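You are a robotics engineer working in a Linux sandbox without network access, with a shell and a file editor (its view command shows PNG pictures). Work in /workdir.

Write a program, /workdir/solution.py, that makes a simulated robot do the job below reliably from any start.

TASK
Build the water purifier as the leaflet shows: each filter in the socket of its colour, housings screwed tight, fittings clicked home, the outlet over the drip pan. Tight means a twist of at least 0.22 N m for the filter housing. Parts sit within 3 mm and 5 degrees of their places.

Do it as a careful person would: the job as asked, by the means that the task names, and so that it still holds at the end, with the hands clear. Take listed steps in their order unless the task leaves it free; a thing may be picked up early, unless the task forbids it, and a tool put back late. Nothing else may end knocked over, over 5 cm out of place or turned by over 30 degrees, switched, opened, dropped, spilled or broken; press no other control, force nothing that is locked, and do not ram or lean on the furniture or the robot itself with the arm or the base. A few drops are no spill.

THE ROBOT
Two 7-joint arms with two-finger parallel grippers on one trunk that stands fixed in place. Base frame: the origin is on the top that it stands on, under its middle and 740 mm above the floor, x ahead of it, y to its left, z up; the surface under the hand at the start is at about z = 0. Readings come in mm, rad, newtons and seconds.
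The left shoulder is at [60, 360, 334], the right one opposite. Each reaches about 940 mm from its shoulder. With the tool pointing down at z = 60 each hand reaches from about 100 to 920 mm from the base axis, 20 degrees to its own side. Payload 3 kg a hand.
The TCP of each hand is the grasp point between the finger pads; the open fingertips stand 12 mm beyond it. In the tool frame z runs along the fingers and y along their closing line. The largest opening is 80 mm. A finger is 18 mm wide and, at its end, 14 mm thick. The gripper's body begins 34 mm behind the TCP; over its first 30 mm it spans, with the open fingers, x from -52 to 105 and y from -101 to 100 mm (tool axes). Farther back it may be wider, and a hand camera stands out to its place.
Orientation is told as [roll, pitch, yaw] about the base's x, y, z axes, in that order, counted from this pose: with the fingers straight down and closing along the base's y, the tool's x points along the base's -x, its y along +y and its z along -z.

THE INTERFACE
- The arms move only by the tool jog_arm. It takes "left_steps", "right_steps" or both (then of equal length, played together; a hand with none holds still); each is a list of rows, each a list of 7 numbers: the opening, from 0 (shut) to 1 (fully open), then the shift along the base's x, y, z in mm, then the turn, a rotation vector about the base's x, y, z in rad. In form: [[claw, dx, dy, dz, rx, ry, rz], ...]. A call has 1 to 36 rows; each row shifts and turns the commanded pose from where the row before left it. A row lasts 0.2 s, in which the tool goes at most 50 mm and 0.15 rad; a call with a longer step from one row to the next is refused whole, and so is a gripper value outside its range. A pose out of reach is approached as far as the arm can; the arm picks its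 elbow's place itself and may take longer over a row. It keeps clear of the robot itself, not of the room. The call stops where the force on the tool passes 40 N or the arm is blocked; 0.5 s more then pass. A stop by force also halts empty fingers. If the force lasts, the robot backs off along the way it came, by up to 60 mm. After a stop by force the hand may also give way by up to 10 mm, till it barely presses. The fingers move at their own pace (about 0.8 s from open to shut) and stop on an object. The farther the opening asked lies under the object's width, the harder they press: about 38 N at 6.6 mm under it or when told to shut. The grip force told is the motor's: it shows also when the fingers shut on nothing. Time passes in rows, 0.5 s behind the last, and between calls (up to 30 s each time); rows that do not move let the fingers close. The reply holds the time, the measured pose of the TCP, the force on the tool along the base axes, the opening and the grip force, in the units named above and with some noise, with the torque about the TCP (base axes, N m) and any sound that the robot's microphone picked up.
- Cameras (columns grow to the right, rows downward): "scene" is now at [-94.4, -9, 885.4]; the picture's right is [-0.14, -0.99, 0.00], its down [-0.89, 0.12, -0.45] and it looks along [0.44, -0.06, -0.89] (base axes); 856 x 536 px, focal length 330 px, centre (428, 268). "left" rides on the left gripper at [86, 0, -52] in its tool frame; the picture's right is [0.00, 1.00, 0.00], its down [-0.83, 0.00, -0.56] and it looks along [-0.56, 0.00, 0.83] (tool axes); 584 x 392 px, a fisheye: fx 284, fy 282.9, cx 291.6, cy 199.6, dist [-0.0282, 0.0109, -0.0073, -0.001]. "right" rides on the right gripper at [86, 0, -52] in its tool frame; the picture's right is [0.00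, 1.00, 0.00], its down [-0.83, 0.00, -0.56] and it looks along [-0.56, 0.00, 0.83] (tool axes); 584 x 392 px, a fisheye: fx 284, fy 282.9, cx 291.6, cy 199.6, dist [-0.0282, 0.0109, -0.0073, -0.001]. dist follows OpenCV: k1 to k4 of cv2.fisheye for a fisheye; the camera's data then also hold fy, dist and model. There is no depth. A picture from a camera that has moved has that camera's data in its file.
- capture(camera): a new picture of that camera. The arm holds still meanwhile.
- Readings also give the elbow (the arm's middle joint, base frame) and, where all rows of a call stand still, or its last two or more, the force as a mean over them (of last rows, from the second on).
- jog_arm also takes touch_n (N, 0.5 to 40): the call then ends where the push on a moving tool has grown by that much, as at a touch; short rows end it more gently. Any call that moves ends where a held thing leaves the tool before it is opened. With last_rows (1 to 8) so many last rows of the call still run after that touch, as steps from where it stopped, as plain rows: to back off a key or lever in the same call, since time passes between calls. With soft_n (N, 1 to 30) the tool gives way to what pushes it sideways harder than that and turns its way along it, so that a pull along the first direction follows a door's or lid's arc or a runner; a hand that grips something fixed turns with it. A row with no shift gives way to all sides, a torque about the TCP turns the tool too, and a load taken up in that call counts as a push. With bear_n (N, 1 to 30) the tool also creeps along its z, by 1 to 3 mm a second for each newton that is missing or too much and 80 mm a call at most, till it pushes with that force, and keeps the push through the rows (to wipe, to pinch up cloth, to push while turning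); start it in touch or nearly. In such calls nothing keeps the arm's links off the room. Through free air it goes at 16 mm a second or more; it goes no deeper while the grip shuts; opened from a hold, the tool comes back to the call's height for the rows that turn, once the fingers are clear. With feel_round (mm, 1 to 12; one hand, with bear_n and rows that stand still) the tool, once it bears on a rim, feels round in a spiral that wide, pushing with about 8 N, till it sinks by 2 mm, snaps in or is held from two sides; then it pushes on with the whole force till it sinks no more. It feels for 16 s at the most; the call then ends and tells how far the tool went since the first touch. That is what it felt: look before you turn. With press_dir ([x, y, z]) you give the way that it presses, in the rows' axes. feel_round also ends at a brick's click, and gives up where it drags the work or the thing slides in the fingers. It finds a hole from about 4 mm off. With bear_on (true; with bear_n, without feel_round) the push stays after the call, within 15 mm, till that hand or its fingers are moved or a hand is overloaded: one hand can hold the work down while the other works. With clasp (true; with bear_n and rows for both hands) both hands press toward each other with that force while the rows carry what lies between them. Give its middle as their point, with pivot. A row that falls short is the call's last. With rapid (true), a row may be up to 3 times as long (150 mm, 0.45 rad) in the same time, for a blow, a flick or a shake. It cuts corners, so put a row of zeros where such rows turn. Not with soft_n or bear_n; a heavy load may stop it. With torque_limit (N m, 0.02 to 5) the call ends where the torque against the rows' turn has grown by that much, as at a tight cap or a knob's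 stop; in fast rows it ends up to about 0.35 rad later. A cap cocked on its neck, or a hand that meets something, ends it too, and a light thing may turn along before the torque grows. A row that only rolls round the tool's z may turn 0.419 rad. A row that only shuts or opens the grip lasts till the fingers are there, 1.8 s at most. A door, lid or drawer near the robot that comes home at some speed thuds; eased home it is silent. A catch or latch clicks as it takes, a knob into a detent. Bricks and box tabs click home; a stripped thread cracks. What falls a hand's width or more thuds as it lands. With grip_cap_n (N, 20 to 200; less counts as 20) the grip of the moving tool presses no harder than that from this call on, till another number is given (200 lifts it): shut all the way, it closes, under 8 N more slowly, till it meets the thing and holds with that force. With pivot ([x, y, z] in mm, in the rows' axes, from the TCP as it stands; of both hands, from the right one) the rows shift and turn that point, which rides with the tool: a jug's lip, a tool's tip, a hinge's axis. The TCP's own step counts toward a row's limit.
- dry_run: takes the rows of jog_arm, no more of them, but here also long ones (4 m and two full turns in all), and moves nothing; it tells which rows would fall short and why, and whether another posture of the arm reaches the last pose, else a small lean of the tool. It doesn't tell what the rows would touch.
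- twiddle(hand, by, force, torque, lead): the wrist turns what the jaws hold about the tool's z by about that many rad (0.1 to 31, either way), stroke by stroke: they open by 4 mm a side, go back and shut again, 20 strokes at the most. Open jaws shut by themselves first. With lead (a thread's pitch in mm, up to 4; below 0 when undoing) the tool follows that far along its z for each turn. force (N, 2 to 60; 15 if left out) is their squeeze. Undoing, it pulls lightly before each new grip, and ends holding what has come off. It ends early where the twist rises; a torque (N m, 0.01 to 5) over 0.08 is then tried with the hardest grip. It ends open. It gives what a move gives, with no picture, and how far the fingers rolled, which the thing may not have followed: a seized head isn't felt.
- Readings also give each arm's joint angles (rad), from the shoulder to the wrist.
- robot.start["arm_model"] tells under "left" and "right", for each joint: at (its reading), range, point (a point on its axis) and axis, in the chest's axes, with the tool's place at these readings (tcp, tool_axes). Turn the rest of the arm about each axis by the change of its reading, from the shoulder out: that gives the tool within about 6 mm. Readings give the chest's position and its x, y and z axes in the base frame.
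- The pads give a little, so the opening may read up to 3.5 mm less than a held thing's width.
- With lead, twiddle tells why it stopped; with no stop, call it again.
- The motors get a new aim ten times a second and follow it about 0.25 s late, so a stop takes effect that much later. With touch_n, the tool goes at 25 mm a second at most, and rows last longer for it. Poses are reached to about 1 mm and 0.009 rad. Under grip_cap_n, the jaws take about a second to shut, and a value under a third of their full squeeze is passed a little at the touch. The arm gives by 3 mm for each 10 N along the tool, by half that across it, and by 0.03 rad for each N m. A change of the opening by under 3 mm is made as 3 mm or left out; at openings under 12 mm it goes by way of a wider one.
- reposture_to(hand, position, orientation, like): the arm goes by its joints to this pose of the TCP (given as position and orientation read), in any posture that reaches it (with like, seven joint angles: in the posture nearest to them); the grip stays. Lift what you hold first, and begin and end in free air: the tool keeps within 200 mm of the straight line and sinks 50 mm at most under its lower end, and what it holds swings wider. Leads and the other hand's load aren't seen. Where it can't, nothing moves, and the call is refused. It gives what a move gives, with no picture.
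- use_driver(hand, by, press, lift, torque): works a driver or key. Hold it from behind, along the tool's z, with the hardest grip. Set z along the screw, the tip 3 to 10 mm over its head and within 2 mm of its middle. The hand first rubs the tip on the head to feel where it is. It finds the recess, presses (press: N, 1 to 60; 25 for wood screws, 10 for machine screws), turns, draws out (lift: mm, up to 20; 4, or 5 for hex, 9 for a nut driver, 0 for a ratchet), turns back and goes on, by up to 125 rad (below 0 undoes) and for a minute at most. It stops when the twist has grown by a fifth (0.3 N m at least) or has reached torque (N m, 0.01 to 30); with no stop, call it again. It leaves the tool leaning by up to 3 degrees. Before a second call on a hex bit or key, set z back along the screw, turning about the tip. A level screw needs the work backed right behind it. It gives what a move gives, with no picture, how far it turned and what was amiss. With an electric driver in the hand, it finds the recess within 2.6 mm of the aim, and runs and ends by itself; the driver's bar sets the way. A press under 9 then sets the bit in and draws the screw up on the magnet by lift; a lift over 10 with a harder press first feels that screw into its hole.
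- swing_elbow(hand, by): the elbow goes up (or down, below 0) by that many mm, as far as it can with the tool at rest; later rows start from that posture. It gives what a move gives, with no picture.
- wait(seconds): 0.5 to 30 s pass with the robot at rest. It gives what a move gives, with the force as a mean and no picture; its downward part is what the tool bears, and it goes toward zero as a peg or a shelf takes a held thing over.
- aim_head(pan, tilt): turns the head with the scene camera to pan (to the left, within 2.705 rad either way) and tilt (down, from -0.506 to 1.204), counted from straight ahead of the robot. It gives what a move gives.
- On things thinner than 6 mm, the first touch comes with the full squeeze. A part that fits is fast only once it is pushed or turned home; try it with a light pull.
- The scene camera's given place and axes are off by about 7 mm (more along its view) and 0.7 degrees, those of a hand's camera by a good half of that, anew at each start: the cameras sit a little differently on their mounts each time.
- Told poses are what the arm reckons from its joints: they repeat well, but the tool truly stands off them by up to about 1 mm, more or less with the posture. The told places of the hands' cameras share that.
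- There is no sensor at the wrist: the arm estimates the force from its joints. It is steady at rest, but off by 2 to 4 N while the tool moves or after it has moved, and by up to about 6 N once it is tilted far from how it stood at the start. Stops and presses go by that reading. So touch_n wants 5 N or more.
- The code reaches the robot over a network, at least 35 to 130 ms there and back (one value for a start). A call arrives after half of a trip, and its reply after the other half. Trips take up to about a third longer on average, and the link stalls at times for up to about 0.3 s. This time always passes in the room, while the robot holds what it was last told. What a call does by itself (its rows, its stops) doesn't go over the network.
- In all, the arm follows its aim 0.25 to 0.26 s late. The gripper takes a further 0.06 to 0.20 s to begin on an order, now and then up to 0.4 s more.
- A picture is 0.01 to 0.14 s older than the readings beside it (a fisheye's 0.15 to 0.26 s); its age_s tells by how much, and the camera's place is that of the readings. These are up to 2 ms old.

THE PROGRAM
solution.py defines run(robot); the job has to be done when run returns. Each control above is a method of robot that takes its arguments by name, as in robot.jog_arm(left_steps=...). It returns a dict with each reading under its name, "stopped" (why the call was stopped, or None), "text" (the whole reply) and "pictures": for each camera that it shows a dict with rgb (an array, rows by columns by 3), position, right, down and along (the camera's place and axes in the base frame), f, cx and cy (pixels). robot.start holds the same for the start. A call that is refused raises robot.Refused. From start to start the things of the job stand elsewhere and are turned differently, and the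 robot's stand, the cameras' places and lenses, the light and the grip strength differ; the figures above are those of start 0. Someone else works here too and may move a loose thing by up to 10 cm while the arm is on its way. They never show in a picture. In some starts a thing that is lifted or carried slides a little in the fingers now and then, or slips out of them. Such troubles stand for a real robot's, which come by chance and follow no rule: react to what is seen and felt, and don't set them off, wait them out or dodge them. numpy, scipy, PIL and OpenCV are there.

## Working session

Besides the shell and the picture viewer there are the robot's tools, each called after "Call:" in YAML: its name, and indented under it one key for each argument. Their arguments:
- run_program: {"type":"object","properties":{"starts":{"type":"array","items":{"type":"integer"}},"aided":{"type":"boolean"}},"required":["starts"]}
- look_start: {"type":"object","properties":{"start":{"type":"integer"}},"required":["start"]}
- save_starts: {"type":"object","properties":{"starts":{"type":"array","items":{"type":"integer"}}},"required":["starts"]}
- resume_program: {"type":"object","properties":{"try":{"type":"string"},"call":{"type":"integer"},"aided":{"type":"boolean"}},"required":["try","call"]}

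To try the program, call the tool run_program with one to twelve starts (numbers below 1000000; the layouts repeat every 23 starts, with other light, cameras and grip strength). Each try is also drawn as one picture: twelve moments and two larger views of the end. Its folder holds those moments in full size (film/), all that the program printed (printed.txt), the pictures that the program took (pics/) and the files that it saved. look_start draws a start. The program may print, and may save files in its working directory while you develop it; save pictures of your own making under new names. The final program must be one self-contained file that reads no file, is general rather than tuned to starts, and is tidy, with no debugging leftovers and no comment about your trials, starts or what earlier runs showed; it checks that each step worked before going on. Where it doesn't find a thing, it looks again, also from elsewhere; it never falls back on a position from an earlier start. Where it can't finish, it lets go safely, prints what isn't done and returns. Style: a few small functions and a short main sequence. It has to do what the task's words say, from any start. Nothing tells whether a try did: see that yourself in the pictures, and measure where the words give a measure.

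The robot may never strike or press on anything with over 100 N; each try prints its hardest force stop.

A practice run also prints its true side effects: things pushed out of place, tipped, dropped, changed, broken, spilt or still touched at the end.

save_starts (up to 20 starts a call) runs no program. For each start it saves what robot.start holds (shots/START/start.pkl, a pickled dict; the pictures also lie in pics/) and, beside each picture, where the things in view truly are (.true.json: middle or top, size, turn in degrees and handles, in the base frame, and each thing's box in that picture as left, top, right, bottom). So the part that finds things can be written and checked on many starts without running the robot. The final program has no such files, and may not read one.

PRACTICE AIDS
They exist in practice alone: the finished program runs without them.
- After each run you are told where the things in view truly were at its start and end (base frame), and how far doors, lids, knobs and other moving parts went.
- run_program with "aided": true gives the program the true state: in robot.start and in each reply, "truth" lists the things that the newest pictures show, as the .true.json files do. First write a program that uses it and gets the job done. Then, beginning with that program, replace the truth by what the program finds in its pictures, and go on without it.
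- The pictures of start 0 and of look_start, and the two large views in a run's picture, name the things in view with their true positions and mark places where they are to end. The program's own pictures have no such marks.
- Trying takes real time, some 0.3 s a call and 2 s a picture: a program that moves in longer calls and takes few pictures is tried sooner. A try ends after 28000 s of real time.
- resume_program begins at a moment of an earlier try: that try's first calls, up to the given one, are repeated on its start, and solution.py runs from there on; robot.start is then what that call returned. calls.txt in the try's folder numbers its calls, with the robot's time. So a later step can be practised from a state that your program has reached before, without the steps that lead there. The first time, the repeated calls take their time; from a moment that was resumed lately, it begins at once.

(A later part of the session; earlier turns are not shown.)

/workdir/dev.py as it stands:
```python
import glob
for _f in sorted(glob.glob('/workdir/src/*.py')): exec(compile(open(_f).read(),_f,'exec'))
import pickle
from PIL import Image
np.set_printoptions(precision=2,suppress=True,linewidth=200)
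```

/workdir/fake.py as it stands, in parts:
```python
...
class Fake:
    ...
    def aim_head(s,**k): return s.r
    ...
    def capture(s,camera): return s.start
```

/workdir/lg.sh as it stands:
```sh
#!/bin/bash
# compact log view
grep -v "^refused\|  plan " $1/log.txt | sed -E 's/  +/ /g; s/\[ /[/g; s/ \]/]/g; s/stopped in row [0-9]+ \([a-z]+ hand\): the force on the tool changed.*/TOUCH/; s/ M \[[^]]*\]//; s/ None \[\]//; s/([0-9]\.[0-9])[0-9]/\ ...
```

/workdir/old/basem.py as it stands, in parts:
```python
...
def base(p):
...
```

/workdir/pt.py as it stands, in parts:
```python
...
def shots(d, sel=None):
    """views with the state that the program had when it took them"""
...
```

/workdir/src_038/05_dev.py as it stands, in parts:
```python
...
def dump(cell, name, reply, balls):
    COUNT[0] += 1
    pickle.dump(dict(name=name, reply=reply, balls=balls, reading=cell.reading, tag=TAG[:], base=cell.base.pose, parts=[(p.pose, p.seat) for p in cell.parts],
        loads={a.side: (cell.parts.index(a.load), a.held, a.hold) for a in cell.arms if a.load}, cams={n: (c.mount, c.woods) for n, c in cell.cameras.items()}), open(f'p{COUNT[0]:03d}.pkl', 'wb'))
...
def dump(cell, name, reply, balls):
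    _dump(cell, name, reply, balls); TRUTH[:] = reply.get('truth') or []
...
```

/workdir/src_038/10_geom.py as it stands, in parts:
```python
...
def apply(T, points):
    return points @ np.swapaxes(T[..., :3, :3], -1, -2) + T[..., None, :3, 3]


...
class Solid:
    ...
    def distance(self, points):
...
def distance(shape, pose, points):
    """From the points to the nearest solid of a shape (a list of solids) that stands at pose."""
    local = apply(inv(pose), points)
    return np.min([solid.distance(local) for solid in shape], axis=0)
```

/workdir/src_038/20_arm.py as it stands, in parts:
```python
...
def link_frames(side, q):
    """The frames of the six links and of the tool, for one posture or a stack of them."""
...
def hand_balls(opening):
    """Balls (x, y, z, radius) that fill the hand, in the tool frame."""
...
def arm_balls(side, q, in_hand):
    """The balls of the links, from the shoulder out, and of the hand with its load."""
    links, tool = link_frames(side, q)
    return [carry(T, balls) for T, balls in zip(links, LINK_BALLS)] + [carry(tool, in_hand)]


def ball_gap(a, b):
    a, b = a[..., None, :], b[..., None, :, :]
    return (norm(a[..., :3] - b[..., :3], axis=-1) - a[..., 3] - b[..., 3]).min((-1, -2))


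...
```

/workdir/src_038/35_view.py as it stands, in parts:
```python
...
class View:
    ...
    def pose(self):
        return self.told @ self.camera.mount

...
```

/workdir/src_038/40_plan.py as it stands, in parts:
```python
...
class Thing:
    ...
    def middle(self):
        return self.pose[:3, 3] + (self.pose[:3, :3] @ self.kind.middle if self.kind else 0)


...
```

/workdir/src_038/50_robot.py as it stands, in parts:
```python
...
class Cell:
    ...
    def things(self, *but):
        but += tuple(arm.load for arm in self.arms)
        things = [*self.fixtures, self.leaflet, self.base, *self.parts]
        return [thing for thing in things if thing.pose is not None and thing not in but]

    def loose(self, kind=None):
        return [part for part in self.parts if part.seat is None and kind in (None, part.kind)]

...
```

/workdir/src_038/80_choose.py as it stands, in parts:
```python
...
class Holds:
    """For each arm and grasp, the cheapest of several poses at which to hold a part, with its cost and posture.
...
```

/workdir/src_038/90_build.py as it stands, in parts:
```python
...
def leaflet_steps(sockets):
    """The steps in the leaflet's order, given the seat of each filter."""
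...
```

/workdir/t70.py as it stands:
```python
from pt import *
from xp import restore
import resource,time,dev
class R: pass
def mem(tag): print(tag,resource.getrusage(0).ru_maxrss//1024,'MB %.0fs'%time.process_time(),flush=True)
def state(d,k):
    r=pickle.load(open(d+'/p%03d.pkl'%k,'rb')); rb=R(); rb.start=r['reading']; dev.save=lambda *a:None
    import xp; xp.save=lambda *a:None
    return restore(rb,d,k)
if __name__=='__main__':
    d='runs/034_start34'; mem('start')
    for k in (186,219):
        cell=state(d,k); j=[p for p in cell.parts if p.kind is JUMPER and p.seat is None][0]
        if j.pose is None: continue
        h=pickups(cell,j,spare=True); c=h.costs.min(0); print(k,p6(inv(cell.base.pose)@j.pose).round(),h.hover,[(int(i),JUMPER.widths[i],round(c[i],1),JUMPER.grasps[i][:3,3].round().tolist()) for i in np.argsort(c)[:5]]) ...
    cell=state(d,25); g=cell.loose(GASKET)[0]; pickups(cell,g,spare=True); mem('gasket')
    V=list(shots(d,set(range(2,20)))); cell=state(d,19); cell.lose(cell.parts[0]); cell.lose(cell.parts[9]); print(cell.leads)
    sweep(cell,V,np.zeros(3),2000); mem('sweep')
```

Call:
run_program:
  starts: [84,86,87,88,90,92]
  aided: true

```text
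start 84: the program ran to its end; ended at 2803 s after 1620 calls; force stops 3, the hardest at 68 N; side effects: none; picture: runs/038_start84/film.png
truly, at the start (base frame, mm): purifier base middle [325.0, 243.0, 31.0], turned -87.0 degrees; gasket middle [177.0, 691.0, 4.0], turned 37.0 degrees; sediment filter middle [390.0, -296.0, 48.0], turned 165.0 degrees; gasket middle [285.0, -183.0, 4.0], turned -24.0 degrees; carbon filter middle [504.0, 564.0, 48.0], turned -69.0 degrees; gasket middle [293.0, 567.0, 4.0], turned -94.0 degrees; membrane filter middle [389.0, 623.0, 48.0], turned 13.0 degrees; gasket middle [107.0, -138.0, 4.0], turned -58.0 degrees; mineral filter middle [185.0, -19.0, 48.0], turned -147.0 degrees; drip pan middle [461.0, -73.0, 9.0], turned -80.0 degrees; drip grid middle [493.0, 208.0, 10.0], turned 170.0 degrees; filter housing middle [383.0, 501.0, 29.0], turned 55.0 degrees; filter housing middle [616.0, -80.0, 29.0], turned -13.0 degrees; filter housing middle [618.0, 530.0, 29.0], turned 151.0 degrees; filter housing middle [285.0, -28.0, 29.0], turned -65.0 degrees; pressure gauge middle [385.0, -156.0, 13.0], turned -64.0 degrees
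truly, at the end (base frame, mm): purifier base middle [315.0, 237.0, 31.0], turned -85.0 degrees; gasket middle [370.0, 197.0, 44.0], turned -14.0 degrees; sediment filter middle [355.0, 376.0, 88.0], turned 170.0 degrees; gasket middle [355.0, 376.0, 44.0], turned -31.0 degrees; carbon filter middle [363.0, 286.0, 88.0], turned -94.0 degrees; gasket middle [378.0, 108.0, 44.0], turned 60.0 degrees; membrane filter middle [370.0, 197.0, 88.0], turned -42.0 degrees; gasket middle [363.0, 286.0, 44.0], turned -73.0 degrees; mineral filter middle [378.0, 107.0, 88.0], turned -97.0 degrees; drip pan middle [265.0, 108.0, 49.0], turned -85.0 degrees; drip grid middle [265.0, 107.0, 54.0], turned 95.0 degrees; filter housing middle [378.0, 107.0, 99.0], turned 131.0 degrees; filter housing middle [355.0, 376.0, 98.0], turned -138.0 degrees; filter housing middle [370.0, 197.0, 99.0], turned 143.0 degrees; filter housing middle [363.0, 286.0, 98.0], turned 162.0 degrees; pressure gauge middle [245.0, 372.0, 53.0], turned -79.0 degrees

start 86: the program ran to its end; ended at 2728 s after 1607 calls; force stops 0; side effects: none; picture: runs/038_start86/film.png
truly, at the start (base frame, mm): purifier base middle [235.0, 7.0, 31.0], turned -82.0 degrees; gasket middle [190.0, 287.0, 4.0], turned 2.0 degrees; sediment filter middle [546.0, -414.0, 48.0], turned 121.0 degrees; gasket middle [255.0, -455.0, 4.0], turned -30.0 degrees; carbon filter middle [276.0, 393.0, 48.0], turned -73.0 degrees; gasket middle [430.0, 170.0, 4.0], turned -79.0 degrees; membrane filter middle [496.0, 3.0, 48.0], turned 95.0 degrees; gasket middle [442.0, -346.0, 4.0], turned -57.0 degrees; mineral filter middle [434.0, -464.0, 48.0], turned 95.0 degrees; drip pan middle [383.0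, -258.0, 9.0], turned 9.0 degrees; drip grid middle [436.0, 90.0, 10.0], turned 88.0 degrees; filter housing middle [347.0, 281.0, 29.0], turned 22.0 degrees; filter housing middle [571.0, -297.0, 29.0], turned -166.0 degrees; filter housing middle [475.0, 354.0, 29.0], turned -96.0 degrees; filter housing middle [474.0, -74.0, 29.0], turned 4.0 degrees; pressure gauge middle [190.0, -259.0, 13.0], turned -168.0 degrees
truly, at the end (base frame, mm): purifier base middle [234.0, 6.0, 31.0], turned -82.0 degrees; gasket middle [303.0, -120.0, 44.0], turned 152.0 degrees; sediment filter middle [268.0, 147.0, 88.0], turned -170.0 degrees; gasket middle [292.0, -31.0, 44.0], turned -23.0 degrees; carbon filter middle [280.0, 58.0, 88.0], turned 10.0 degrees; gasket middle [269.0, 147.0, 44.0], turned -70.0 degrees; membrane filter middle [292.0, -32.0, 88.0], turned 58.0 degrees; gasket middle [280.0, 58.0, 44.0], turned -33.0 degrees; mineral filter middle [303.0, -121.0, 88.0], turned -168.0 degrees; drip pan middle [190.0, -125.0, 49.0], turned 97.0 degrees; drip grid middle [191.0, -125.0, 54.0], turned 98.0 degrees; filter housing middle [292.0, -32.0, 98.0], turned -180.0 degrees; filter housing middle [303.0, -121.0, 98.0], turned 150.0 degrees; filter housing middle [268.0, 147.0, 98.0], turned -82.0 degrees; filter housing middle [280.0, 58.0, 98.0], turned 121.0 degrees; pressure gauge middle [158.0, 137.0, 53.0], turned -56.0 degrees

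start 87: the program ran to its end; ended at 2183 s after 1308 calls; force stops 0; side effects: none; picture: runs/038_start87/film.png
truly, at the start (base frame, mm): purifier base middle [335.0, 50.0, 31.0], turned -90.0 degrees; gasket middle [199.0, 315.0, 4.0], turned 92.0 degrees; sediment filter middle [485.0, -56.0, 48.0], turned 92.0 degrees; gasket middle [293.0, -436.0, 4.0], turned 140.0 degrees; carbon filter middle [123.0, 146.0, 48.0], turned 125.0 degrees; gasket middle [463.0, 317.0, 4.0], turned 61.0 degrees; membrane filter middle [188.0, 97.0, 48.0], turned 12.0 degrees; gasket middle [502.0, -137.0, 4.0], turned 97.0 degrees; mineral filter middle [374.0, -414.0, 48.0], turned 47.0 degrees; drip pan middle [444.0, -250.0, 9.0], turned 1.0 degrees; drip grid middle [494.0, 180.0, 10.0], turned 45.0 degrees; filter housing middle [331.0, 354.0, 29.0], turned -176.0 degrees; filter housing middle [591.0, -246.0, 29.0], turned 120.0 degrees; filter housing middle [642.0, 340.0, 29.0], turned 163.0 degrees; filter housing middle [313.0, -228.0, 29.0], turned 40.0 degrees; pressure gauge middle [183.0, -253.0, 13.0], turned 109.0 degrees
truly, at the end (base frame, mm): purifier base middle [334.0, 50.0, 31.0], turned -90.0 degrees; gasket middle [386.0, -85.0, 44.0], turned 105.0 degrees; sediment filter middle [386.0, 185.0, 88.0], turned 122.0 degrees; gasket middle [386.0, 5.0, 44.0], turned 159.0 degrees; carbon filter middle [386.0, 95.0, 88.0], turned 170.0 degrees; gasket middle [386.0, 184.0, 44.0], turned 92.0 degrees; membrane filter middle [386.0, 5.0, 88.0], turned -49.0 degrees; gasket middle [386.0, 94.0, 44.0], turned 127.0 degrees; mineral filter middle [386.0, -85.0, 88.0], turned -12.0 degrees; drip pan middle [273.0, -76.0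, 49.0], turned 90.0 degrees; drip grid middle [273.0, -75.0, 54.0], turned 90.0 degrees; filter housing middle [386.0, 95.0, 98.0], turned 172.0 degrees; filter housing middle [386.0, 185.0, 98.0], turned 159.0 degrees; filter housing middle [386.0, -85.0, 98.0], turned -124.0 degrees; filter housing middle [386.0, 5.0, 98.0], turned 113.0 degrees; pressure gauge middle [276.0, 190.0, 53.0], turned -14.0 degrees

start 88: the program ran to its end; ended at 1944 s after 1086 calls; force stops 0; side effects: none; picture: runs/038_start88/film.png
truly, at the start (base frame, mm): purifier base middle [335.0, 150.0, 31.0], turned -90.0 degrees; gasket middle [314.0, 619.0, 4.0], turned -15.0 degrees; sediment filter middle [484.0, -164.0, 48.0], turned 58.0 degrees; gasket middle [330.0, -330.0, 4.0], turned 102.0 degrees; carbon filter middle [376.0, 705.0, 48.0], turned -88.0 degrees; gasket middle [209.0, 398.0, 4.0], turned -134.0 degrees; membrane filter middle [494.0, 446.0, 48.0], turned 21.0 degrees; gasket middle [122.0, 45.0, 4.0], turned 38.0 degrees; mineral filter middle [551.0, -157.0, 48.0], turned 44.0 degrees; drip pan middle [491.0, 187.0, 9.0], turned 176.0 degrees; drip grid middle [417.0, 493.0, 10.0], turned 6.0 degrees; filter housing middle [634.0, 455.0, 29.0], turned 88.0 degrees; filter housing middle [499.0, 72.0, 29.0], turned -5.0 degrees; filter housing middle [114.0, 605.0, 29.0], turned -68.0 degrees; filter housing middle [61.0, -122.0, 29.0], turned 121.0 degrees; pressure gauge middle [381.0, -107.0, 13.0], turned -56.0 degrees
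truly, at the end (base frame, mm): purifier base middle [335.0, 149.0, 31.0], turned -90.0 degrees; gasket middle [387.0, 194.0, 44.0], turned -77.0 degrees; sediment filter middle [388.0, 285.0, 88.0], turned 132.0 degrees; gasket middle [387.0, 285.0, 44.0], turned 60.0 degrees; carbon filter middle [387.0, 194.0, 88.0], turned -72.0 degrees; gasket middle [387.0, 15.0, 44.0], turned -18.0 degrees; membrane filter middle [387.0, 104.0, 88.0], turned 6.0 degrees; gasket middle [387.0, 104.0, 44.0], turned -84.0 degrees; mineral filter middle [387.0, 14.0, 88.0], turned 58.0 degrees; drip pan middle [274.0, 24.0, 49.0], turned -90.0 degrees; drip grid middle [274.0, 25.0, 54.0], turned -90.0 degrees; filter housing middle [387.0, 14.0, 98.0], turned -164.0 degrees; filter housing middle [388.0, 284.0, 99.0], turned -142.0 degrees; filter housing middle [387.0, 194.0, 98.0], turned -173.0 degrees; filter housing middle [387.0, 104.0, 98.0], turned 172.0 degrees; pressure gauge middle [278.0, 290.0, 53.0], turned -86.0 degrees

start 90: the program ran to its end; ended at 652 s after 386 calls; force stops 1, the hardest at 71 N; side effects: none; picture: runs/038_start90/film.png
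truly, at the start (base frame, mm): purifier base middle [335.0, 250.0, 31.0], turned -90.0 degrees; gasket middle [388.0, 496.0, 4.0], turned 169.0 degrees; sediment filter middle [184.0, 310.0, 48.0], turned 109.0 degrees; gasket middle [339.0, -14.0, 4.0], turned 47.0 degrees; carbon filter middle [481.0, 494.0, 48.0], turned -18.0 degrees; gasket middle [144.0, 674.0, 4.0], turned 151.0 degrees; membrane filter middle [482.0, 242.0, 48.0], turned 121.0 degrees; gasket middle [588.0, -135.0, 4.0], turned 155.0 degrees; mineral filter middle [497.0, 118.0, 48.0], turned 55.0 degrees; drip pan middle [155.0, 0.0, 9.0], turned 100.0 degrees; drip grid middle [340.0, 778.0, 10.0], turned -86.0 degrees; filter housing middle [245.0, 774.0, 29.0], turned -178.0 degrees; filter housing middle [176.0, -208.0, 29.0], turned 19.0 degrees; filter housing middle [415.0, 644.0, 29.0], turned 180.0 degrees; filter housing middle [623.0, -21.0, 29.0], turned -48.0 degrees; pressure gauge middle [367.0, -295.0, 13.0], turned -101.0 degrees
truly, at the end (base frame, mm): purifier base middle [335.0, 250.0, 31.0], turned -90.0 degrees; gasket middle [482.0, -138.0, 4.0], turned 122.0 degrees; sediment filter middle [184.0, 310.0, 48.0], turned 109.0 degrees; gasket middle [339.0, -14.0, 4.0], turned 47.0 degrees; carbon filter middle [539.0, 802.0, 48.0], turned -64.0 degrees; gasket middle [144.0, 674.0, 4.0], turned 151.0 degrees; membrane filter middle [560.0, -298.0, 48.0], turned 60.0 degrees; gasket middle [386.0, 385.0, 44.0], turned 124.0 degrees; mineral filter middle [497.0, 118.0, 48.0], turned 55.0 degrees; drip pan middle [155.0, 0.0, 9.0], turned 100.0 degrees; drip grid middle [340.0, 778.0, 10.0], turned -86.0 degrees; filter housing middle [245.0, 774.0, 29.0],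 turned -178.0 degrees; filter housing middle [176.0, -208.0, 29.0], turned 19.0 degrees; filter housing middle [415.0, 644.0, 29.0], turned 180.0 degrees; filter housing middle [623.0, -21.0, 29.0], turned -48.0 degrees; pressure gauge middle [367.0, -295.0, 13.0], turned -101.0 degrees
Stopped because no hand can reach the gasket. Not done: gasket 1, gasket 2, gasket 3, gasket 4, sediment filter, carbon filter, membrane filter, mineral filter, housing 1, housing 2, housing 3, housing 4, jumper 1, jumper 2, jumper 3, gauge, knob, drip pan, drip grid, outlet.

start 92: the program ran to its end; ended at 2032 s after 1157 calls; force stops 0; side effects: none; picture: runs/038_start92/film.png
truly, at the start (base frame, mm): purifier base middle [335.0, -150.0, 31.0], turned -90.0 degrees; gasket middle [222.0, 152.0, 4.0], turned 126.0 degrees; sediment filter middle [475.0, -150.0, 48.0], turned -61.0 degrees; gasket middle [162.0, -126.0, 4.0], turned -73.0 degrees; carbon filter middle [407.0, 145.0, 48.0], turned -2.0 degrees; gasket middle [123.0, -27.0, 4.0], turned 76.0 degrees; membrane filter middle [368.0, 82.0, 48.0], turned -120.0 degrees; gasket middle [143.0, -585.0, 4.0], turned 117.0 degrees; mineral filter middle [503.0, -351.0, 48.0], turned 84.0 degrees; drip pan middle [412.0, -464.0, 9.0], turned 74.0 degrees; drip grid middle [491.0, 84.0, 10.0], turned -29.0 degrees; filter housing middle [458.0, 217.0, 29.0], turned -17.0 degrees; filter housing middle [535.0, -479.0, 29.0], turned 6.0 degrees; filter housing middle [589.0, 202.0, 29.0], turned -70.0 degrees; filter housing middle [293.0, -397.0, 29.0], turned -3.0 degrees; pressure gauge middle [176.0, -374.0, 13.0], turned -160.0 degrees
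truly, at the end (base frame, mm): purifier base middle [335.0, -150.0, 31.0], turned -90.0 degrees; gasket middle [387.0, -15.0, 44.0], turned 82.0 degrees; sediment filter middle [386.0, -15.0, 88.0], turned -38.0 degrees; gasket middle [387.0, -104.0, 44.0], turned -12.0 degrees; carbon filter middle [387.0, -105.0, 88.0], turned -16.0 degrees; gasket middle [387.0, -285.0, 44.0], turned 168.0 degrees; membrane filter middle [387.0, -195.0, 88.0], turned 45.0 degrees; gasket middle [386.0, -195.0, 44.0], turned 131.0 degrees; mineral filter middle [387.0, -285.0, 88.0], turned 84.0 degrees; drip pan middle [274.0, -275.0, 49.0], turned 90.0 degrees; drip grid middle [274.0, -275.0, 54.0], turned 90.0 degrees; filter housing middle [386.0, -15.0, 98.0], turned -24.0 degrees; filter housing middle [387.0, -195.0, 98.0], turned 158.0 degrees; filter housing middle [387.0, -105.0, 98.0], turned 158.0 degrees; filter housing middle [387.0, -285.0, 98.0], turned 153.0 degrees; pressure gauge middle [276.0, -10.0, 53.0], turned 88.0 degrees
```

```bash
cd /workdir; sed -E 's/ +/ /g' runs/038_start90/log.txt | grep -v "^refused" | cut -c1-210 | head -70; for s in 84 86 87 88 92; do echo "== $s"; sed -E 's/ +/ /g' runs/038_start$s/log.txt | grep '^!!\|passed its limit\|drag \|shelve' | cut -c1-130; done
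```

```text
base [334.19 249.81 0.05 0.02 -0. -90.08] [array([-2.78, -1.35, 4.39, 0.03, 0.6 , -0.25]), array([-0.41, 1.6 , 3.05, 0.21, 0.07, -0.14])] [1. 0.99 1. 1. 1. 1. 1. 1. 1. 1. 1. 0.95 1. 1. ]
leaflet [0.69 0.23 0.69 0.31 0.51 0.46]
sockets [[0.8399999737739563, 0.0, 0.0, 0.0], [0.0, 0.949999988079071, 0.0, 0.0], [0.0, 0.0, 1.0, 0.009999999776482582], [0.0, 0.0, 0.23000000417232513, 0.949999988079071]]
STEP gasket 1 t79
 plan gasket direct 1.3 best 1.3
 take gasket right t79 grasp 0 w 4.8 lean 0 hover 90 open 19.8
 sight gasket [0.94] [ 1.23 -0.76 0.08] err [-0.3 -1.3 0.1]
 gap 4.8 20.6 [ 0.4 0.08 -0.05 0.01 0.01 -0.02]
 lifted 4.8 20.6
 held 0.81 0.00 0.81 [ 0.4 0.15 -0.14] [-0.52 -1.04 0.86] fit err [-0.9 -0.2 -0.2] pick err [-0.5 -0.2 0.1]
 whole 0.84 n70 z137 [-0.8 0.39] true [0.8 0.2] 0.1
 close 0.75 [-0.7 0.65 0.06]
 slip t129 [-0.62 0.48 2.78 -0.19 0.13 0.16] F [ 0.5 -0.3 -1.7] M [0.2 0.01 0.07] gap 4.8 None []
 slip t130 [-0.54 0.6 0.3 -0.13 0.02 0.05] F [ 1.2 -1.1 0.4] M [0.1 0.1 0.09] gap 4.8 None []
 base 0.78 [-0.38 -0.17 0.27] true [0.8 0.2] 0.1
 sits 0.57 [-2.62 3.38 0.95 -0.12 -0.28 -0. ]
 hangs 0.87 [ -0.41 0.07 13.99 4.54 -14.31 90.03]
 refind base 0.90 [-0.34 0.86 -0.62 -0.06 0.02 0.16]
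 true [-0. -0.1] -0.1
 sits 0.48 [-1.79 0.21 2.41 -1.11 -0.06 0. ]
 hangs 0.87 [ -1.88 0.41 12.27 11.87 5.25 -90.56]
 * jog_arm t174 stopped in row 9 (left hand): the force on the tool passed its limit at 71 N (the readings are from after the stop); the commanded pose is now the mea []
 base 0.85 [ 1.76 -0.91 -0.13] true [-0. -0.1] -0.1
 refind base 0.91 [ 0.28 0.36 -0.36 -0.04 0.04 -0.11]
 true [-0.4 0.1] 0.0
 sits 0.83 [-1.86 -0.88 -2.78 -0.1 1.51 -0. ]
 hangs 0.76 [ -2.15 -0.59 -0.95 -10.2 0.98 -179.66]
!! the gasket does not sit in its place t202
 refind base 0.90 [-1.43 -0.43 -0.27 -0.02 0.01 -0.16]
 true [ 0. -1.3] 0.2
 place [335. 294. 0.] t238
STEP gasket 1 t267
 shelve gasket pick 1.5 all 1.5
 take gasket right t267 grasp 9 w 4.8 lean 12 hover 90 open 19.8
 sight gasket [0.87] [-1.15 -0.65 -0.01] err [ 0.4 -0.9 -0.8]
 missed by [ 0.19 0.38 -12.19 -0. -0. 0. ]
!! the right hand did not get to its place t281
 refind base 0.91 [ 1.21 0.36 -0.22 -0.03 0.01 0.13]
 true [-0.3 -0.1] 0.1
 place [364. 396. 0.] t298
STEP gasket 1 t325
 shelve gasket pick 1.3 all 1.3
 take gasket right t325 grasp 1 w 4.8 lean 12 hover 90 open 19.8
 sight gasket [0.86] [0.43 0.31 0. ] err [ 0.8 -0.6 -0.8]
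 missed by [ 0.43 0.31 -12.27 0. 0. -0. ]
!! the right hand did not get to its place t343
 refind base 0.92 [-0.21 0.07 -0.14 -0.03 0.01 0. ]
 true [-0.4 -0.3] 0.0
 place [412. 384. 0.] t360
STEP gasket 1 t388
 shelve gasket pick 2.8 all 2.8
 take gasket left t388 grasp 8 w 4.8 lean 0 hover 90 open 19.8
 sight gasket [0.79] [-0.99 -1.94 0.01] err [-0.2 -2.5 -0.8]
 missed by [ 0.68 -0.38 -11.55 0. -0. 0. ]
!! the left hand did not get to its place t398
 refind base 0.92 [-0.06 -0.18 -0.07 -0.01 -0.01 -0.02]
 true [-0.2 -0.4] 0.1
 place [410. 389. 0.] t419
STEP gasket 1 t446
 shelve gasket pick 1.1 all 1.1
!! no way to move the gasket t446
 shelve gasket pick 0.6 all 0.6
 take gasket left t446 grasp 10 w 4.8 lean 15 hover 90 open 19.8
 sight gasket [0.93] [0.39 1.2 0.02] err [ 0. -0. 1.4]
 gap 4.0 20.3 [ 0.5 0.25 -0.25 0.22 0.13 0.09]
 lifted 4.0 20.5
 posture [-0.57 0.02 0.1 2.7 0.02 0.68 0.04] [-0.16 0.03 -0.09 2.62 0.3 1.06 0.12] [-0.46 0.03 0.21 2.62 0.28 1.06 0.13]
 held 0.90 0.00 0.90 [ 1.36 -0.75 0.49] [ 0.89 -2.87 -0.86] SLID fit err [-1.5 -1.3 0.3] pick err [-0.5 -0.8 1.6]
 down t485 [ 0.54 -0.26 0.22 -0.09 0.06 -0.23] F [-0.5 1.1 1.5] M [-0.05 -0.1 -0.04] gap 4.0 stopped in row 7 (left hand): the force on the tool changed by as much as was asked; the commanded pose now lies on t
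 sight gasket [0.93] [ 0.95 -1.05 0.13] err [-1. -1.5 0.1]
== 84
!! the left hand did not get to its place t186
!! the gasket slipped out of the fingers t262
!! the gasket is not where it was t339
!! the housing slipped out of the fingers t655
!! the jumper slipped out of the fingers t1410
!! the jumper does not go into its seat t1759
!! the jumper does not go into its seat t2032
 * reposture_to t2221 stopped (right hand): the force on the tool passed its limit at 68 N (the readings are from after the stop);
!! the right arm was hindered: stopped (right hand): the force on the tool passed its limit at 68 N (the readings are from after t
 * reposture_to t2328 stopped (right hand): the force on the tool passed its limit at 47 N (the readings are from after the stop);
!! the right arm was hindered: stopped (right hand): the force on the tool passed its limit at 47 N (the readings are from after t
 * reposture_to t2440 stopped (right hand): the force on the tool passed its limit at 61 N (the readings are from after the stop);
!! the right arm was hindered: stopped (right hand): the force on the tool passed its limit at 61 N (the readings are from after t
== 86
!! the right hand did not get to its place t213
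!! the gasket slipped out of the fingers t364
!! the housing slipped out of the fingers t591
!! no free way for the left arm t1205
!! no free way for the left arm t1310
!! no free way for the left arm t1421
!! the jumper does not go into its seat t1607
!! the jumper does not go into its seat t1908
!! the jumper does not click t2197
!! the outlet slipped out of the fingers t2583
== 87
!! the housing is not where it was t823
!! the jumper does not go into its seat t1131
!! the jumper slipped out of the fingers t1303
!! the jumper does not go into its seat t1441
!! the outlet does not click t2004
!! the outlet is not where it was t2020
== 88
!! the housing does not go into its seat t1068
!! the outlet is not where it was t1801
== 92
!! the gasket slipped out of the fingers t234
!! the membrane filter slipped out of the fingers t516
!! no way to move the membrane filter t580
 shelve membrane filter pick 0.4 all 1.4
!! the housing slipped out of the fingers t705
!! the housing slipped out of the fingers t803
```

```bash
cd /workdir; ./lg.sh runs/038_start84 190 | awk '/STEP jumper 3/,/STEP outlet/' | grep -v "touch t\|bear t\|push t" | tail -62; awk '$2>2205 && $2<2224' runs/038_start84/calls.txt | tr '\n' ';'
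```

```text
 held 0.4 0.4 0.5 [0. 0. 0.] [-0. -0. -0.] fit err [1. 0.9 0.8] pick err [1. 0.9 0.8]
 down t2455 [0.8 -0.1 0.3 0.1 0.2 0.0] F [2.3 -1.2 -0.4] gap 38.8 TOUCH
 sight gauge [0.7] [0.4 -0.6 0.0] err [0.5 -0.7 0.]
 refind base 0.9 [-0.0 -0.0 -0.0 -0. 0. -0.0]
 true [0.8 1.4] -0.1
 place [244. 371. 0.] t2475
STEP gauge t2516
 take gauge right t2516 grasp 1 w 40 lean 12 hover 90 open 55
 sight gauge [0.7] [0.0 -0.0 0.0] err [0.5 -0.7 0.1]
 gap 38.8 43.2 [0.6 -0.0 0.1 0.0 -0.0 0.0]
 lifted 38.8 42.5
 held 0.2 0.3 0.4 [0. 0. 0.] [-0. -0. -0.] fit err [-1.1 0.2 -0.] pick err [-1.1 0.2 -0.]
 whole 0.2 n2 z113 [-0.5 0.0] true [0.8 1.4] -0.1
 close 0.5 [-0.4 0.0 0.0]
 * jog_arm t2554 TOUCH
 base 0.7 [0.3 0.5 -0.2] true [1.8 0.4] -0.1
 sits 0.6 [-0.8 0.2 0.2 -0.1 -0.1 -0.]
 truth pressure gauge [-0.8 2.0 12.8] yaw -79.0 tilt 0 [40.0, 66.0]
STEP knob t2558
 take knob right t2558 grasp 2 w 32 lean 15 hover 90 open 47
 sight knob [0.8] [0.1 0.6 -0.0] 
 gap 30.6 43.1 [0.5 -0.5 0.2 -0.1 0.0 -0.0]
 lifted 30.6 43.0
 held 0.7 0.0 0.7 [-0.1 -1. 2.5] [1.6 0.6 -1.6] fit pick 
 whole 0.8 n46 z148 [2.8 -0.9] true [1.8 0.4] -0.1
 close 0.4 [1.5 -0.1 0.0]
 * jog_arm t2590 TOUCH
 base 0.8 [0.9 1.5 -0.1] true [1.8 0.4] -0.1
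 refind base 0.9 [0.3 0.8 -0.0 -0. -0. -0.2]
 true [1. 0.6] 0.1
 sits 0.8 [-0.2 0.3 -0.1 0.0 -0.2 0.]
STEP drip pan t2613
 take drip pan right t2613 grasp 2 w 71 lean 15 hover 90 open 80
 sight drip pan [0.9] [0.6 0.2 -0.1] err [0.5 -0.4 -0.5]
 gap 70.2 43.0 [-0.8 0.2 -0.0 -0.0 0.1 -0.1]
 lifted 70.2 42.7
 held 0.5 0.3 0.4 [0. 0. 0.] [-0. -0. -0.] fit err [0.3 -0.3 -0.6] pick err [0.3 -0.3 -0.6]
 whole 0.8 n43 z146 [1.9 0.9] true [1. 0.6] 0.1
 close 0.5 [0.8 0.6 0.]
 base 0.8 [-0.3 1.2 -0.0] true [1. 0.6] 0.1
 sits 0.4 [-0.2 0.8 -0.4 0.4 -0.0 0.0]
 truth drip pan [-1.2 1.2 8.7] yaw -85.0 tilt 0 [40.0, 58.0]
STEP drip grid t2643
 take drip grid left t2643 grasp 7 w 46 lean 15 hover 90 open 61
 sight drip grid [0.7] [0.9 0.7 0.1] err [0.5 0.4 0.2]
 gap 45.4 42.9 [0.1 -0.1 0.2 -0.0 0.1 0.1]
 lifted 45.4 42.6
 held 0.5 0.5 0.6 [0. 0. 0.] [-0. -0. -0.] fit err [0.4 0.1 -0.1] pick err [0.4 0.1 -0.1]
 down t2674 [0.5 0.1 0.1 -0.1 0.0 -0.2] F [-0.6 1. 1.4] gap 45.4 TOUCH
 sight drip grid [0.6] [0.6 0.0 0.1] err [0.6 0.1 0.1]
 take drip grid right t2678 grasp 2 w 62 lean 15 hover 90 open 77
 sight drip grid [0.9] [-0.8 -0.3 0.0] err [-0.3 -0.3 0.2]
 gap 60.8 42.8 [0.2 -0.3 -0.1 -0.0 -0.0 0.0]
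 lifted 60.8 42.5
 held 0.9 0.0 0.9 [-0.4 -0.6 0.5] [-0. -1.1 0.0] fit err [0.3 -0.8 -0.2] pick err [-0.3 -0.2 -0.1]
 whole 0.8 n48 z167 [1.9 0.6] true [1. 0.6] 0.1
 close 0.4 [1.0 0.5 0.0]
 base 0.8 [-0.1 1.1 -0.1] true [1. 0.6] 0.1
 sits 0.8 [0.0 1.6 -0.5 0.9 0.4 -0.3]
 truth drip pan [-1.2 1.2 4.7] yaw -85.0 tilt 0 [40.0, 58.0]
 truth drip grid [-0.2 1.1 9.7] yaw 95.0 tilt 0 [44.0, 64.0]
STEP outlet t2712
1171 2205.3 s reposture_to;1172 2206.3 s wait;1173 2206.4 s capture;1174 2207.7 s reposture_to;1175 2209.5 s jog_arm;1176 2210.4 s reposture_to;1177 2212.1 s jog_arm;1178 2213.5 s jog_arm;1179 2216.1 s reposture_to;1180 2218.3 s reposture_to;1181 2220.3 s reposture_to;1182 2221.3 s reposture_to;1183 2222.6 s jog_arm;
```

View /workdir/runs/038_start84/film.png

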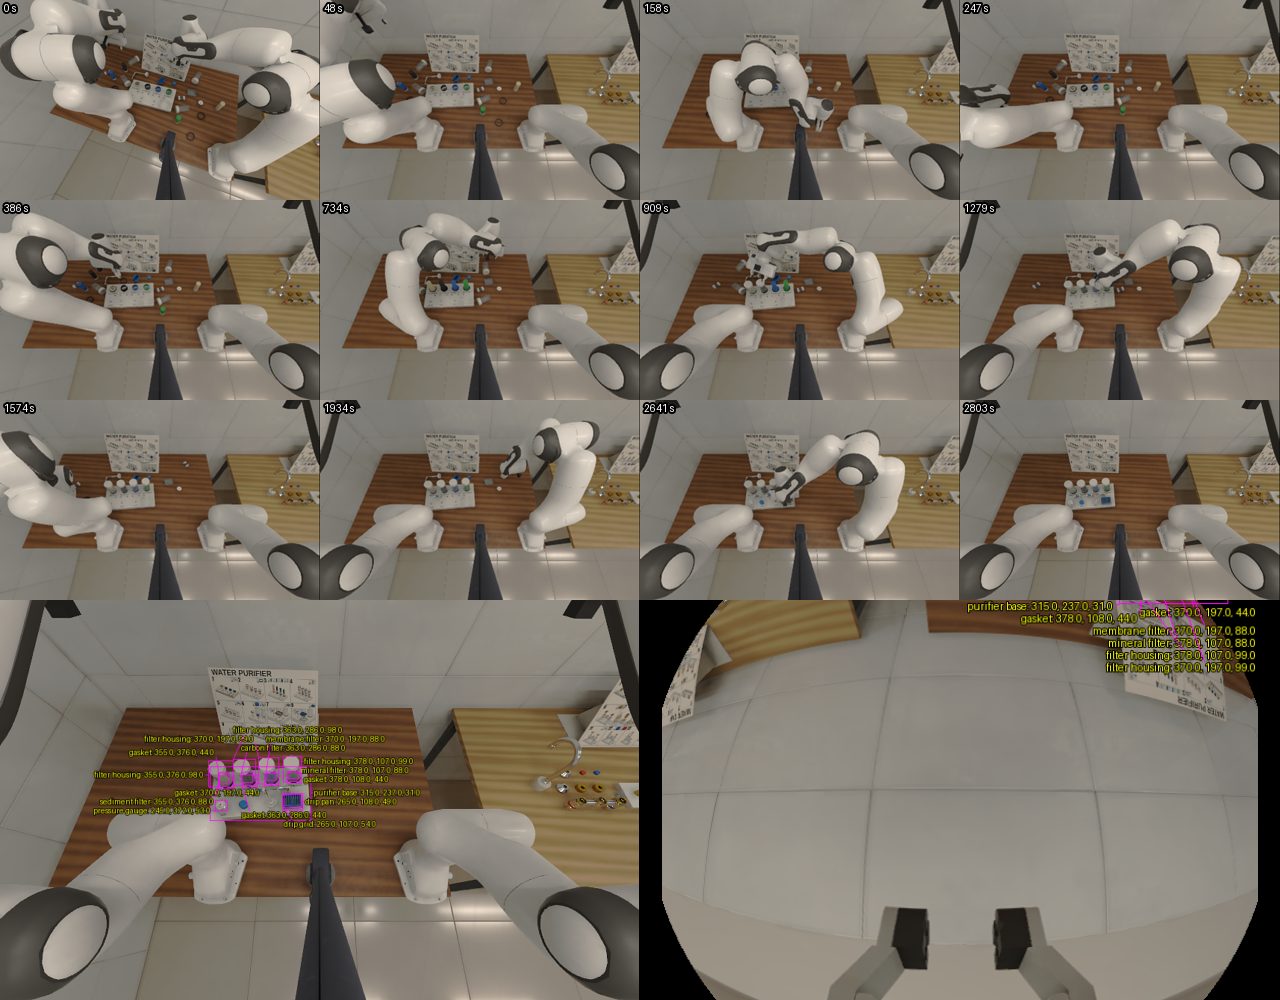

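```bash
cd /workdir; sed -E 's/ +/ /g' runs/038_start84/log.txt | awk '/STEP gauge t21/,/STEP gauge t2516/' | grep -v "touch t\|bear t\|push t\|^ held\| sight" | cut -c1-200 | head -50; cat > t86.py <<'E'
from t70 import *
d='runs/038_start84'
v=list(shots(d,lambda r:2200<r['reading']['time']<2210))[-1]; cell=state(d,v.k); part=cell.loose(GAUGE)[0]
step=[s for s in leaflet_steps(SEATS) if s.kind is GAUGE][0]
home=Holds(cell,GAUGE,cell.base.pose@step.seat@GAUGE.alike,cell.things(part),54); print(home.costs.round(1))
for g in range(GAUGE.usual):
    if np.isfinite(home.costs[0,g]): print(g,home.q[0,g],p6(home.poses[0,g]@GAUGE.grasps[g]).round())
E
python3 t86.py
```

```text
STEP gauge t2196
 plan gauge direct 2.8 best 2.8
 take gauge right t2196 grasp 1 w 40 lean 12 hover 90 open 55
 gap 38.8 43.1 [-0.22 -0.77 -0.34 -0.03 0.08 -0.12]
 lifted 38.8 42.6
 * reposture_to t2221 stopped (right hand): the force on the tool passed its limit at 68 N (the readings are from after the stop); the commanded pose is now the measured on []
!! the right arm was hindered: stopped (right hand): the force on the tool passed its limit at 68 N (the readings are from after the stop); the commanded pose is now the measured one t2221
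 down t2235 [ 0.67 -0.11 -0.69 -0.11 -0. 0.05] F [ 2.6 -2.1 0.5] M [0.01 0.48 0.04] gap 38.8 stopped in row 8 (right hand): the force on the tool changed by as much as was asked; the commanded pose no
 refind base 0.91 [ 0.4 -0.18 -0.02 -0. 0. -0.04]
 true [0.8 1.4] -0.1
 place [244. 374. 0.] t2258
refused 0 [-0.22 -0.19 -0.28 2.45 0.15 1.59 0.26] [ 0. -0.9 0. 2.1 0. 1.3 0. ]
refused 0 [ 0.21 -0.24 0. 2.2 -0.04 1.77 -0.46] [ 0. -0.9 0. 2.1 0. 1.3 0. ]
STEP gauge t2303
 plan gauge direct 5.9 best 5.9
 take gauge right t2303 grasp 1 w 40 lean 12 hover 90 open 55
refused 0 [ 0.04 -0.12 0.09 2.38 -0.09 1.62 -0.11] [ 0. -0.9 0. 2.1 0. 1.3 0. ]
 gap 38.8 43.3 [ 0.1 -0.36 0.26 0.11 0.09 -0.02]
 lifted 38.8 42.8
 * reposture_to t2328 stopped (right hand): the force on the tool passed its limit at 47 N (the readings are from after the stop); the commanded pose is now the measured on []
!! the right arm was hindered: stopped (right hand): the force on the tool passed its limit at 47 N (the readings are from after the stop); the commanded pose is now the measured one t2328
 down t2343 [ 0.88 -0.58 -0.13 -0. -0.12 -0.01] F [ 0.8 -1.9 1.5] M [0.06 0.48 0. ] gap 38.8 stopped in row 8 (right hand): the force on the tool changed by as much as was asked; the commanded pose no
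 refind base 0.92 [-0.05 0.02 0.01 -0. 0. -0.01]
 true [0.8 1.4] -0.1
 place [244. 372. 0.] t2368
refused 0 [-0.22 -0.19 -0.28 2.45 0.16 1.59 0.25] [ 0. -0.9 0. 2.1 0. 1.3 0. ]
STEP gauge t2412
 plan gauge direct 9.4 best 9.4
 take gauge right t2412 grasp 1 w 40 lean 12 hover 90 open 55
refused 0 [-0.02 -0.12 0.15 2.38 -0.08 1.62 -0.12] [ 0. -0.9 0. 2.1 0. 1.3 0. ]
 gap 38.8 42.7 [ 0.11 0.01 0.16 -0.09 -0.03 0.1 ]
 lifted 38.8 42.7
 * reposture_to t2440 stopped (right hand): the force on the tool passed its limit at 61 N (the readings are from after the stop); the commanded pose is now the measured on []
!! the right arm was hindered: stopped (right hand): the force on the tool passed its limit at 61 N (the readings are from after the stop); the commanded pose is now the measured one t2440
 down t2455 [ 0.86 -0.17 0.37 0.17 0.22 0.07] F [ 2.3 -1.2 -0.4] M [0.07 0.43 0.05] gap 38.8 stopped in row 8 (right hand): the force on the tool changed by as much as was asked; the commanded pose no
 refind base 0.91 [-0.01 -0.03 -0.03 -0. 0. -0.03]
 true [0.8 1.4] -0.1
 place [244. 371. 0.] t2475
refused 0 [-0.25 -0.19 -0.25 2.45 0.16 1.6 0.25] [ 0. -0.9 0. 2.1 0. 1.3 0. ]
STEP gauge t2516
[[inf 2.1 inf inf inf inf inf inf inf inf]
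 [inf inf inf inf inf inf inf inf inf inf]]
1 [ 0.67  1.3   1.    1.22 -0.88  1.06 -1.09] [ 243.  371.   64. -172.   38.   18.]
```

```bash
cd /workdir; cat > solution.py <<'E'
import sys; sys.path.insert(0,'/workdir')
from dev import *
def run(robot):
    r=robot.start; pickle.dump({k:v for k,v in r.items() if k!='pictures'},open('r.pkl','wb'))
    for k in ('right_joint angles','right_position','right_orientation','right_force','left_joint angles','stopped'): print(k,r[k])
    robot.call if 0 else None
    robot.aim_head(pan=.8,tilt=1.1); robot.capture(camera='scene'); robot.capture(camera='left'); robot.capture(camera='right')
E
```

```text
(no output)
```

Call:
resume_program:
  try: "038_start84"
  call: 1182

```text
start 84: the program ran to its end; ended at 1966 s after 4 calls; force stops 9, the hardest at 106 N; side effects: purifier gauge is still touched; picture: runs/039_start84/film.png
truly, at the start (base frame, mm): purifier base middle [325.0, 243.0, 31.0], turned -87.0 degrees; gasket middle [177.0, 691.0, 4.0], turned 37.0 degrees; sediment filter middle [390.0, -296.0, 48.0], turned 165.0 degrees; gasket middle [285.0, -183.0, 4.0], turned -24.0 degrees; carbon filter middle [504.0, 564.0, 48.0], turned -69.0 degrees; gasket middle [293.0, 567.0, 4.0], turned -94.0 degrees; membrane filter middle [389.0, 623.0, 48.0], turned 13.0 degrees; gasket middle [107.0, -138.0, 4.0], turned -58.0 degrees; mineral filter middle [185.0, -19.0, 48.0], turned -147.0 degrees; drip pan middle [461.0, -73.0, 9.0], turned -80.0 degrees; drip grid middle [493.0, 208.0, 10.0], turned 170.0 degrees; filter housing middle [383.0, 501.0, 29.0], turned 55.0 degrees; filter housing middle [616.0, -80.0, 29.0], turned -13.0 degrees; filter housing middle [618.0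, 530.0, 29.0], turned 151.0 degrees; filter housing middle [285.0, -28.0, 29.0], turned -65.0 degrees; pressure gauge middle [385.0, -156.0, 13.0], turned -64.0 degrees
truly, at the end (base frame, mm): purifier base middle [496.0, 457.0, 53.0], turned -87.0 degrees; gasket middle [551.0, 418.0, 87.0], turned -26.0 degrees; sediment filter middle [438.0, -286.0, 18.0], turned 89.0 degrees; gasket middle [540.0, 596.0, 49.0], turned -33.0 degrees; carbon filter middle [461.0, 710.0, 18.0], turned 126.0 degrees; gasket middle [555.0, 329.0, 84.0], turned 61.0 degrees; membrane filter middle [181.0, 649.0, 18.0], turned -171.0 degrees; gasket middle [545.0, 507.0, 61.0], turned -72.0 degrees; mineral filter middle [384.0, 109.0, 48.0], turned -99.0 degrees; drip pan middle [432.0, -87.0, 9.0], turned -52.0 degrees; filter housing middle [342.0, 513.0, 29.0], turned 157.0 degrees; filter housing middle [504.0, 55.0, 28.0], turned -118.0 degrees; filter housing middle [663.0, 560.0, 29.0], turned 48.0 degrees; filter housing middle [367.0, 288.0, 51.0], turned -7.0 degrees; pressure gauge middle [245.0, 372.0, 74.0], turned -80.0 degrees; flow knob middle [507.0, 100.0, 10.0], turned 128.0 degrees
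right_joint angles [0.696, 1.229, 0.946, 1.23, -0.789, 1.051, -1.115]
right_position [243.5, 372.4, 84.9]
right_orientation [0.0, -0.206, 2.711]
right_force [1.7, -1.4, 1.3]
left_joint angles [-0.002, -0.902, 0.002, 2.105, 0.002, 1.295, -0.002]
stopped None
```

```bash
cd /workdir; cat > t86.py <<'E'
from t70 import *
d='runs/038_start84'
def report(cell,side,q,gap):
    B=arm_balls(side,np.array(q),hand_balls(gap)); other='left' if side=='right' else 'right'
    things=[(('base' if t is cell.base else t.kind.name if t.kind else 'fix'),t) for t in cell.things()]
    out=[]
    for li,b in enumerate(B):
        for n,t in things:
            g=distance(t.shape,t.pose,b[:,:3])-b[:,3]; k=g.argmin()
            if g[k]<25: out.append((round(float(g[k]),1),li,n,t.middle.round().tolist(),(apply(inv(link_frames(side,np.array(q))[1]),b[k:k+1,:3])[0]).round().tolist()))
        for lj,c in enumerate(arm_balls(other,PARKED,hand_balls(80))):
            g=ball_gap(b,c)
            if g<60: out.append((round(float(g),1),li,'other link',lj))
    for o in sorted(out,key=lambda o:o[0])[:8]: print('  ',o)
if __name__=='__main__':
    v=list(shots(d,lambda r:2200<r['reading']['time']<2210))[-1]; cell=state(d,v.k); cell.loose(GAUGE)[0].pose=None
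    report(cell,'right',[0.696, 1.229, 0.946, 1.23, -0.789, 1.051, -1.115],39)
    for v in shots(d,lambda r:2530<r['reading']['time']<2548):
        r=v.r['reading']; print(v.t,v.name,r['right_joint angles'],r['right_position'],r['right_orientation'],r['right_force']); report(cell,'right',r['right_joint angles'],39)
E
python3 t86.py; awk '($2>2315 && $2<2330)||($2>2425 && $2<2442)||($2>2528 && $2<2550)' runs/038_start84/calls.txt | tr '\n' ';'
```

```text
   (-42.0, 0, 'fix', [60.0, -360.0, 0.0], [118.0, 742.0, -116.0])
   (5.1, 6, 'housing', [361.0, 287.0, 99.0], [102.0, 10.0, -62.0])
   (6.4, 6, 'housing', [353.0, 376.0, 99.0], [90.0, 0.0, -61.0])
   (15.9, 6, 'carbon filter', [361.0, 287.0, 88.0], [102.0, 10.0, -62.0])
   (18.0, 6, 'sediment filter', [353.0, 376.0, 88.0], [90.0, 0.0, -61.0])
   (31.9, 4, 'other link', 0)
2530.1 right [0.103, 0.213, 0.106, 2.559, -0.066, 0.162, 0.005] [540.3, -250.8, 113.8] [0.0, -0.212, 0.262] [0.7, -0.5, 1.1]
   (-42.0, 0, 'fix', [60.0, -360.0, 0.0], [468.0, 19.0, -161.0])
2543.3 right [0.689, 1.234, 0.962, 1.234, -0.806, 1.063, -1.1] [241.4, 372.1, 85.3] [0.004, -0.202, 2.705] [-0.5, 2.9, 3.3]
   (-42.0, 0, 'fix', [60.0, -360.0, 0.0], [123.0, 740.0, -112.0])
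   (4.6, 6, 'housing', [361.0, 287.0, 99.0], [102.0, 10.0, -62.0])
   (8.4, 6, 'housing', [353.0, 376.0, 99.0], [90.0, 0.0, -61.0])
   (15.9, 6, 'carbon filter', [361.0, 287.0, 88.0], [102.0, 10.0, -62.0])
   (20.1, 6, 'sediment filter', [353.0, 376.0, 88.0], [90.0, 0.0, -61.0])
   (30.9, 4, 'other link', 0)
1246 2316.7 s jog_arm;1247 2317.5 s reposture_to;1248 2318.7 s jog_arm;1249 2320.1 s jog_arm;1250 2320.9 s reposture_to;1251 2324.0 s reposture_to;1252 2325.3 s reposture_to;1253 2326.8 s reposture_to;1254 2327.8 s reposture_to;1255 2329.0 s jog_arm;1318 2425.6 s reposture_to;1319 2426.7 s wait;1320 2426.8 s capture;1321 2428.0 s reposture_to;1322 2429.8 s jog_arm;1323 2430.6 s reposture_to;1324 2431.8 s jog_arm;1325 2433.2 s jog_arm;1326 2435.9 s reposture_to;1327 2439.4 s reposture_to;1328 2440.4 s reposture_to;1329 2441.6 s jog_arm;1385 2529.0 s reposture_to;1386 2530.1 s wait;1387 2530.2 s capture;1388 2531.4 s reposture_to;1389 2533.2 s jog_arm;1390 2534.0 s reposture_to;1391 2535.5 s jog_arm;1392 2537.1 s jog_arm;1393 2539.2 s reposture_to;1394 2541.3 s reposture_to;1395 2542.2 s reposture_to;1396 2543.3 s wait;1397 2543.4 s capture;1398 2544.8 s reposture_to;1399 2546.2 s jog_arm;1400 2547.7 s jog_arm;1401 2548.5 s jog_arm;
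```

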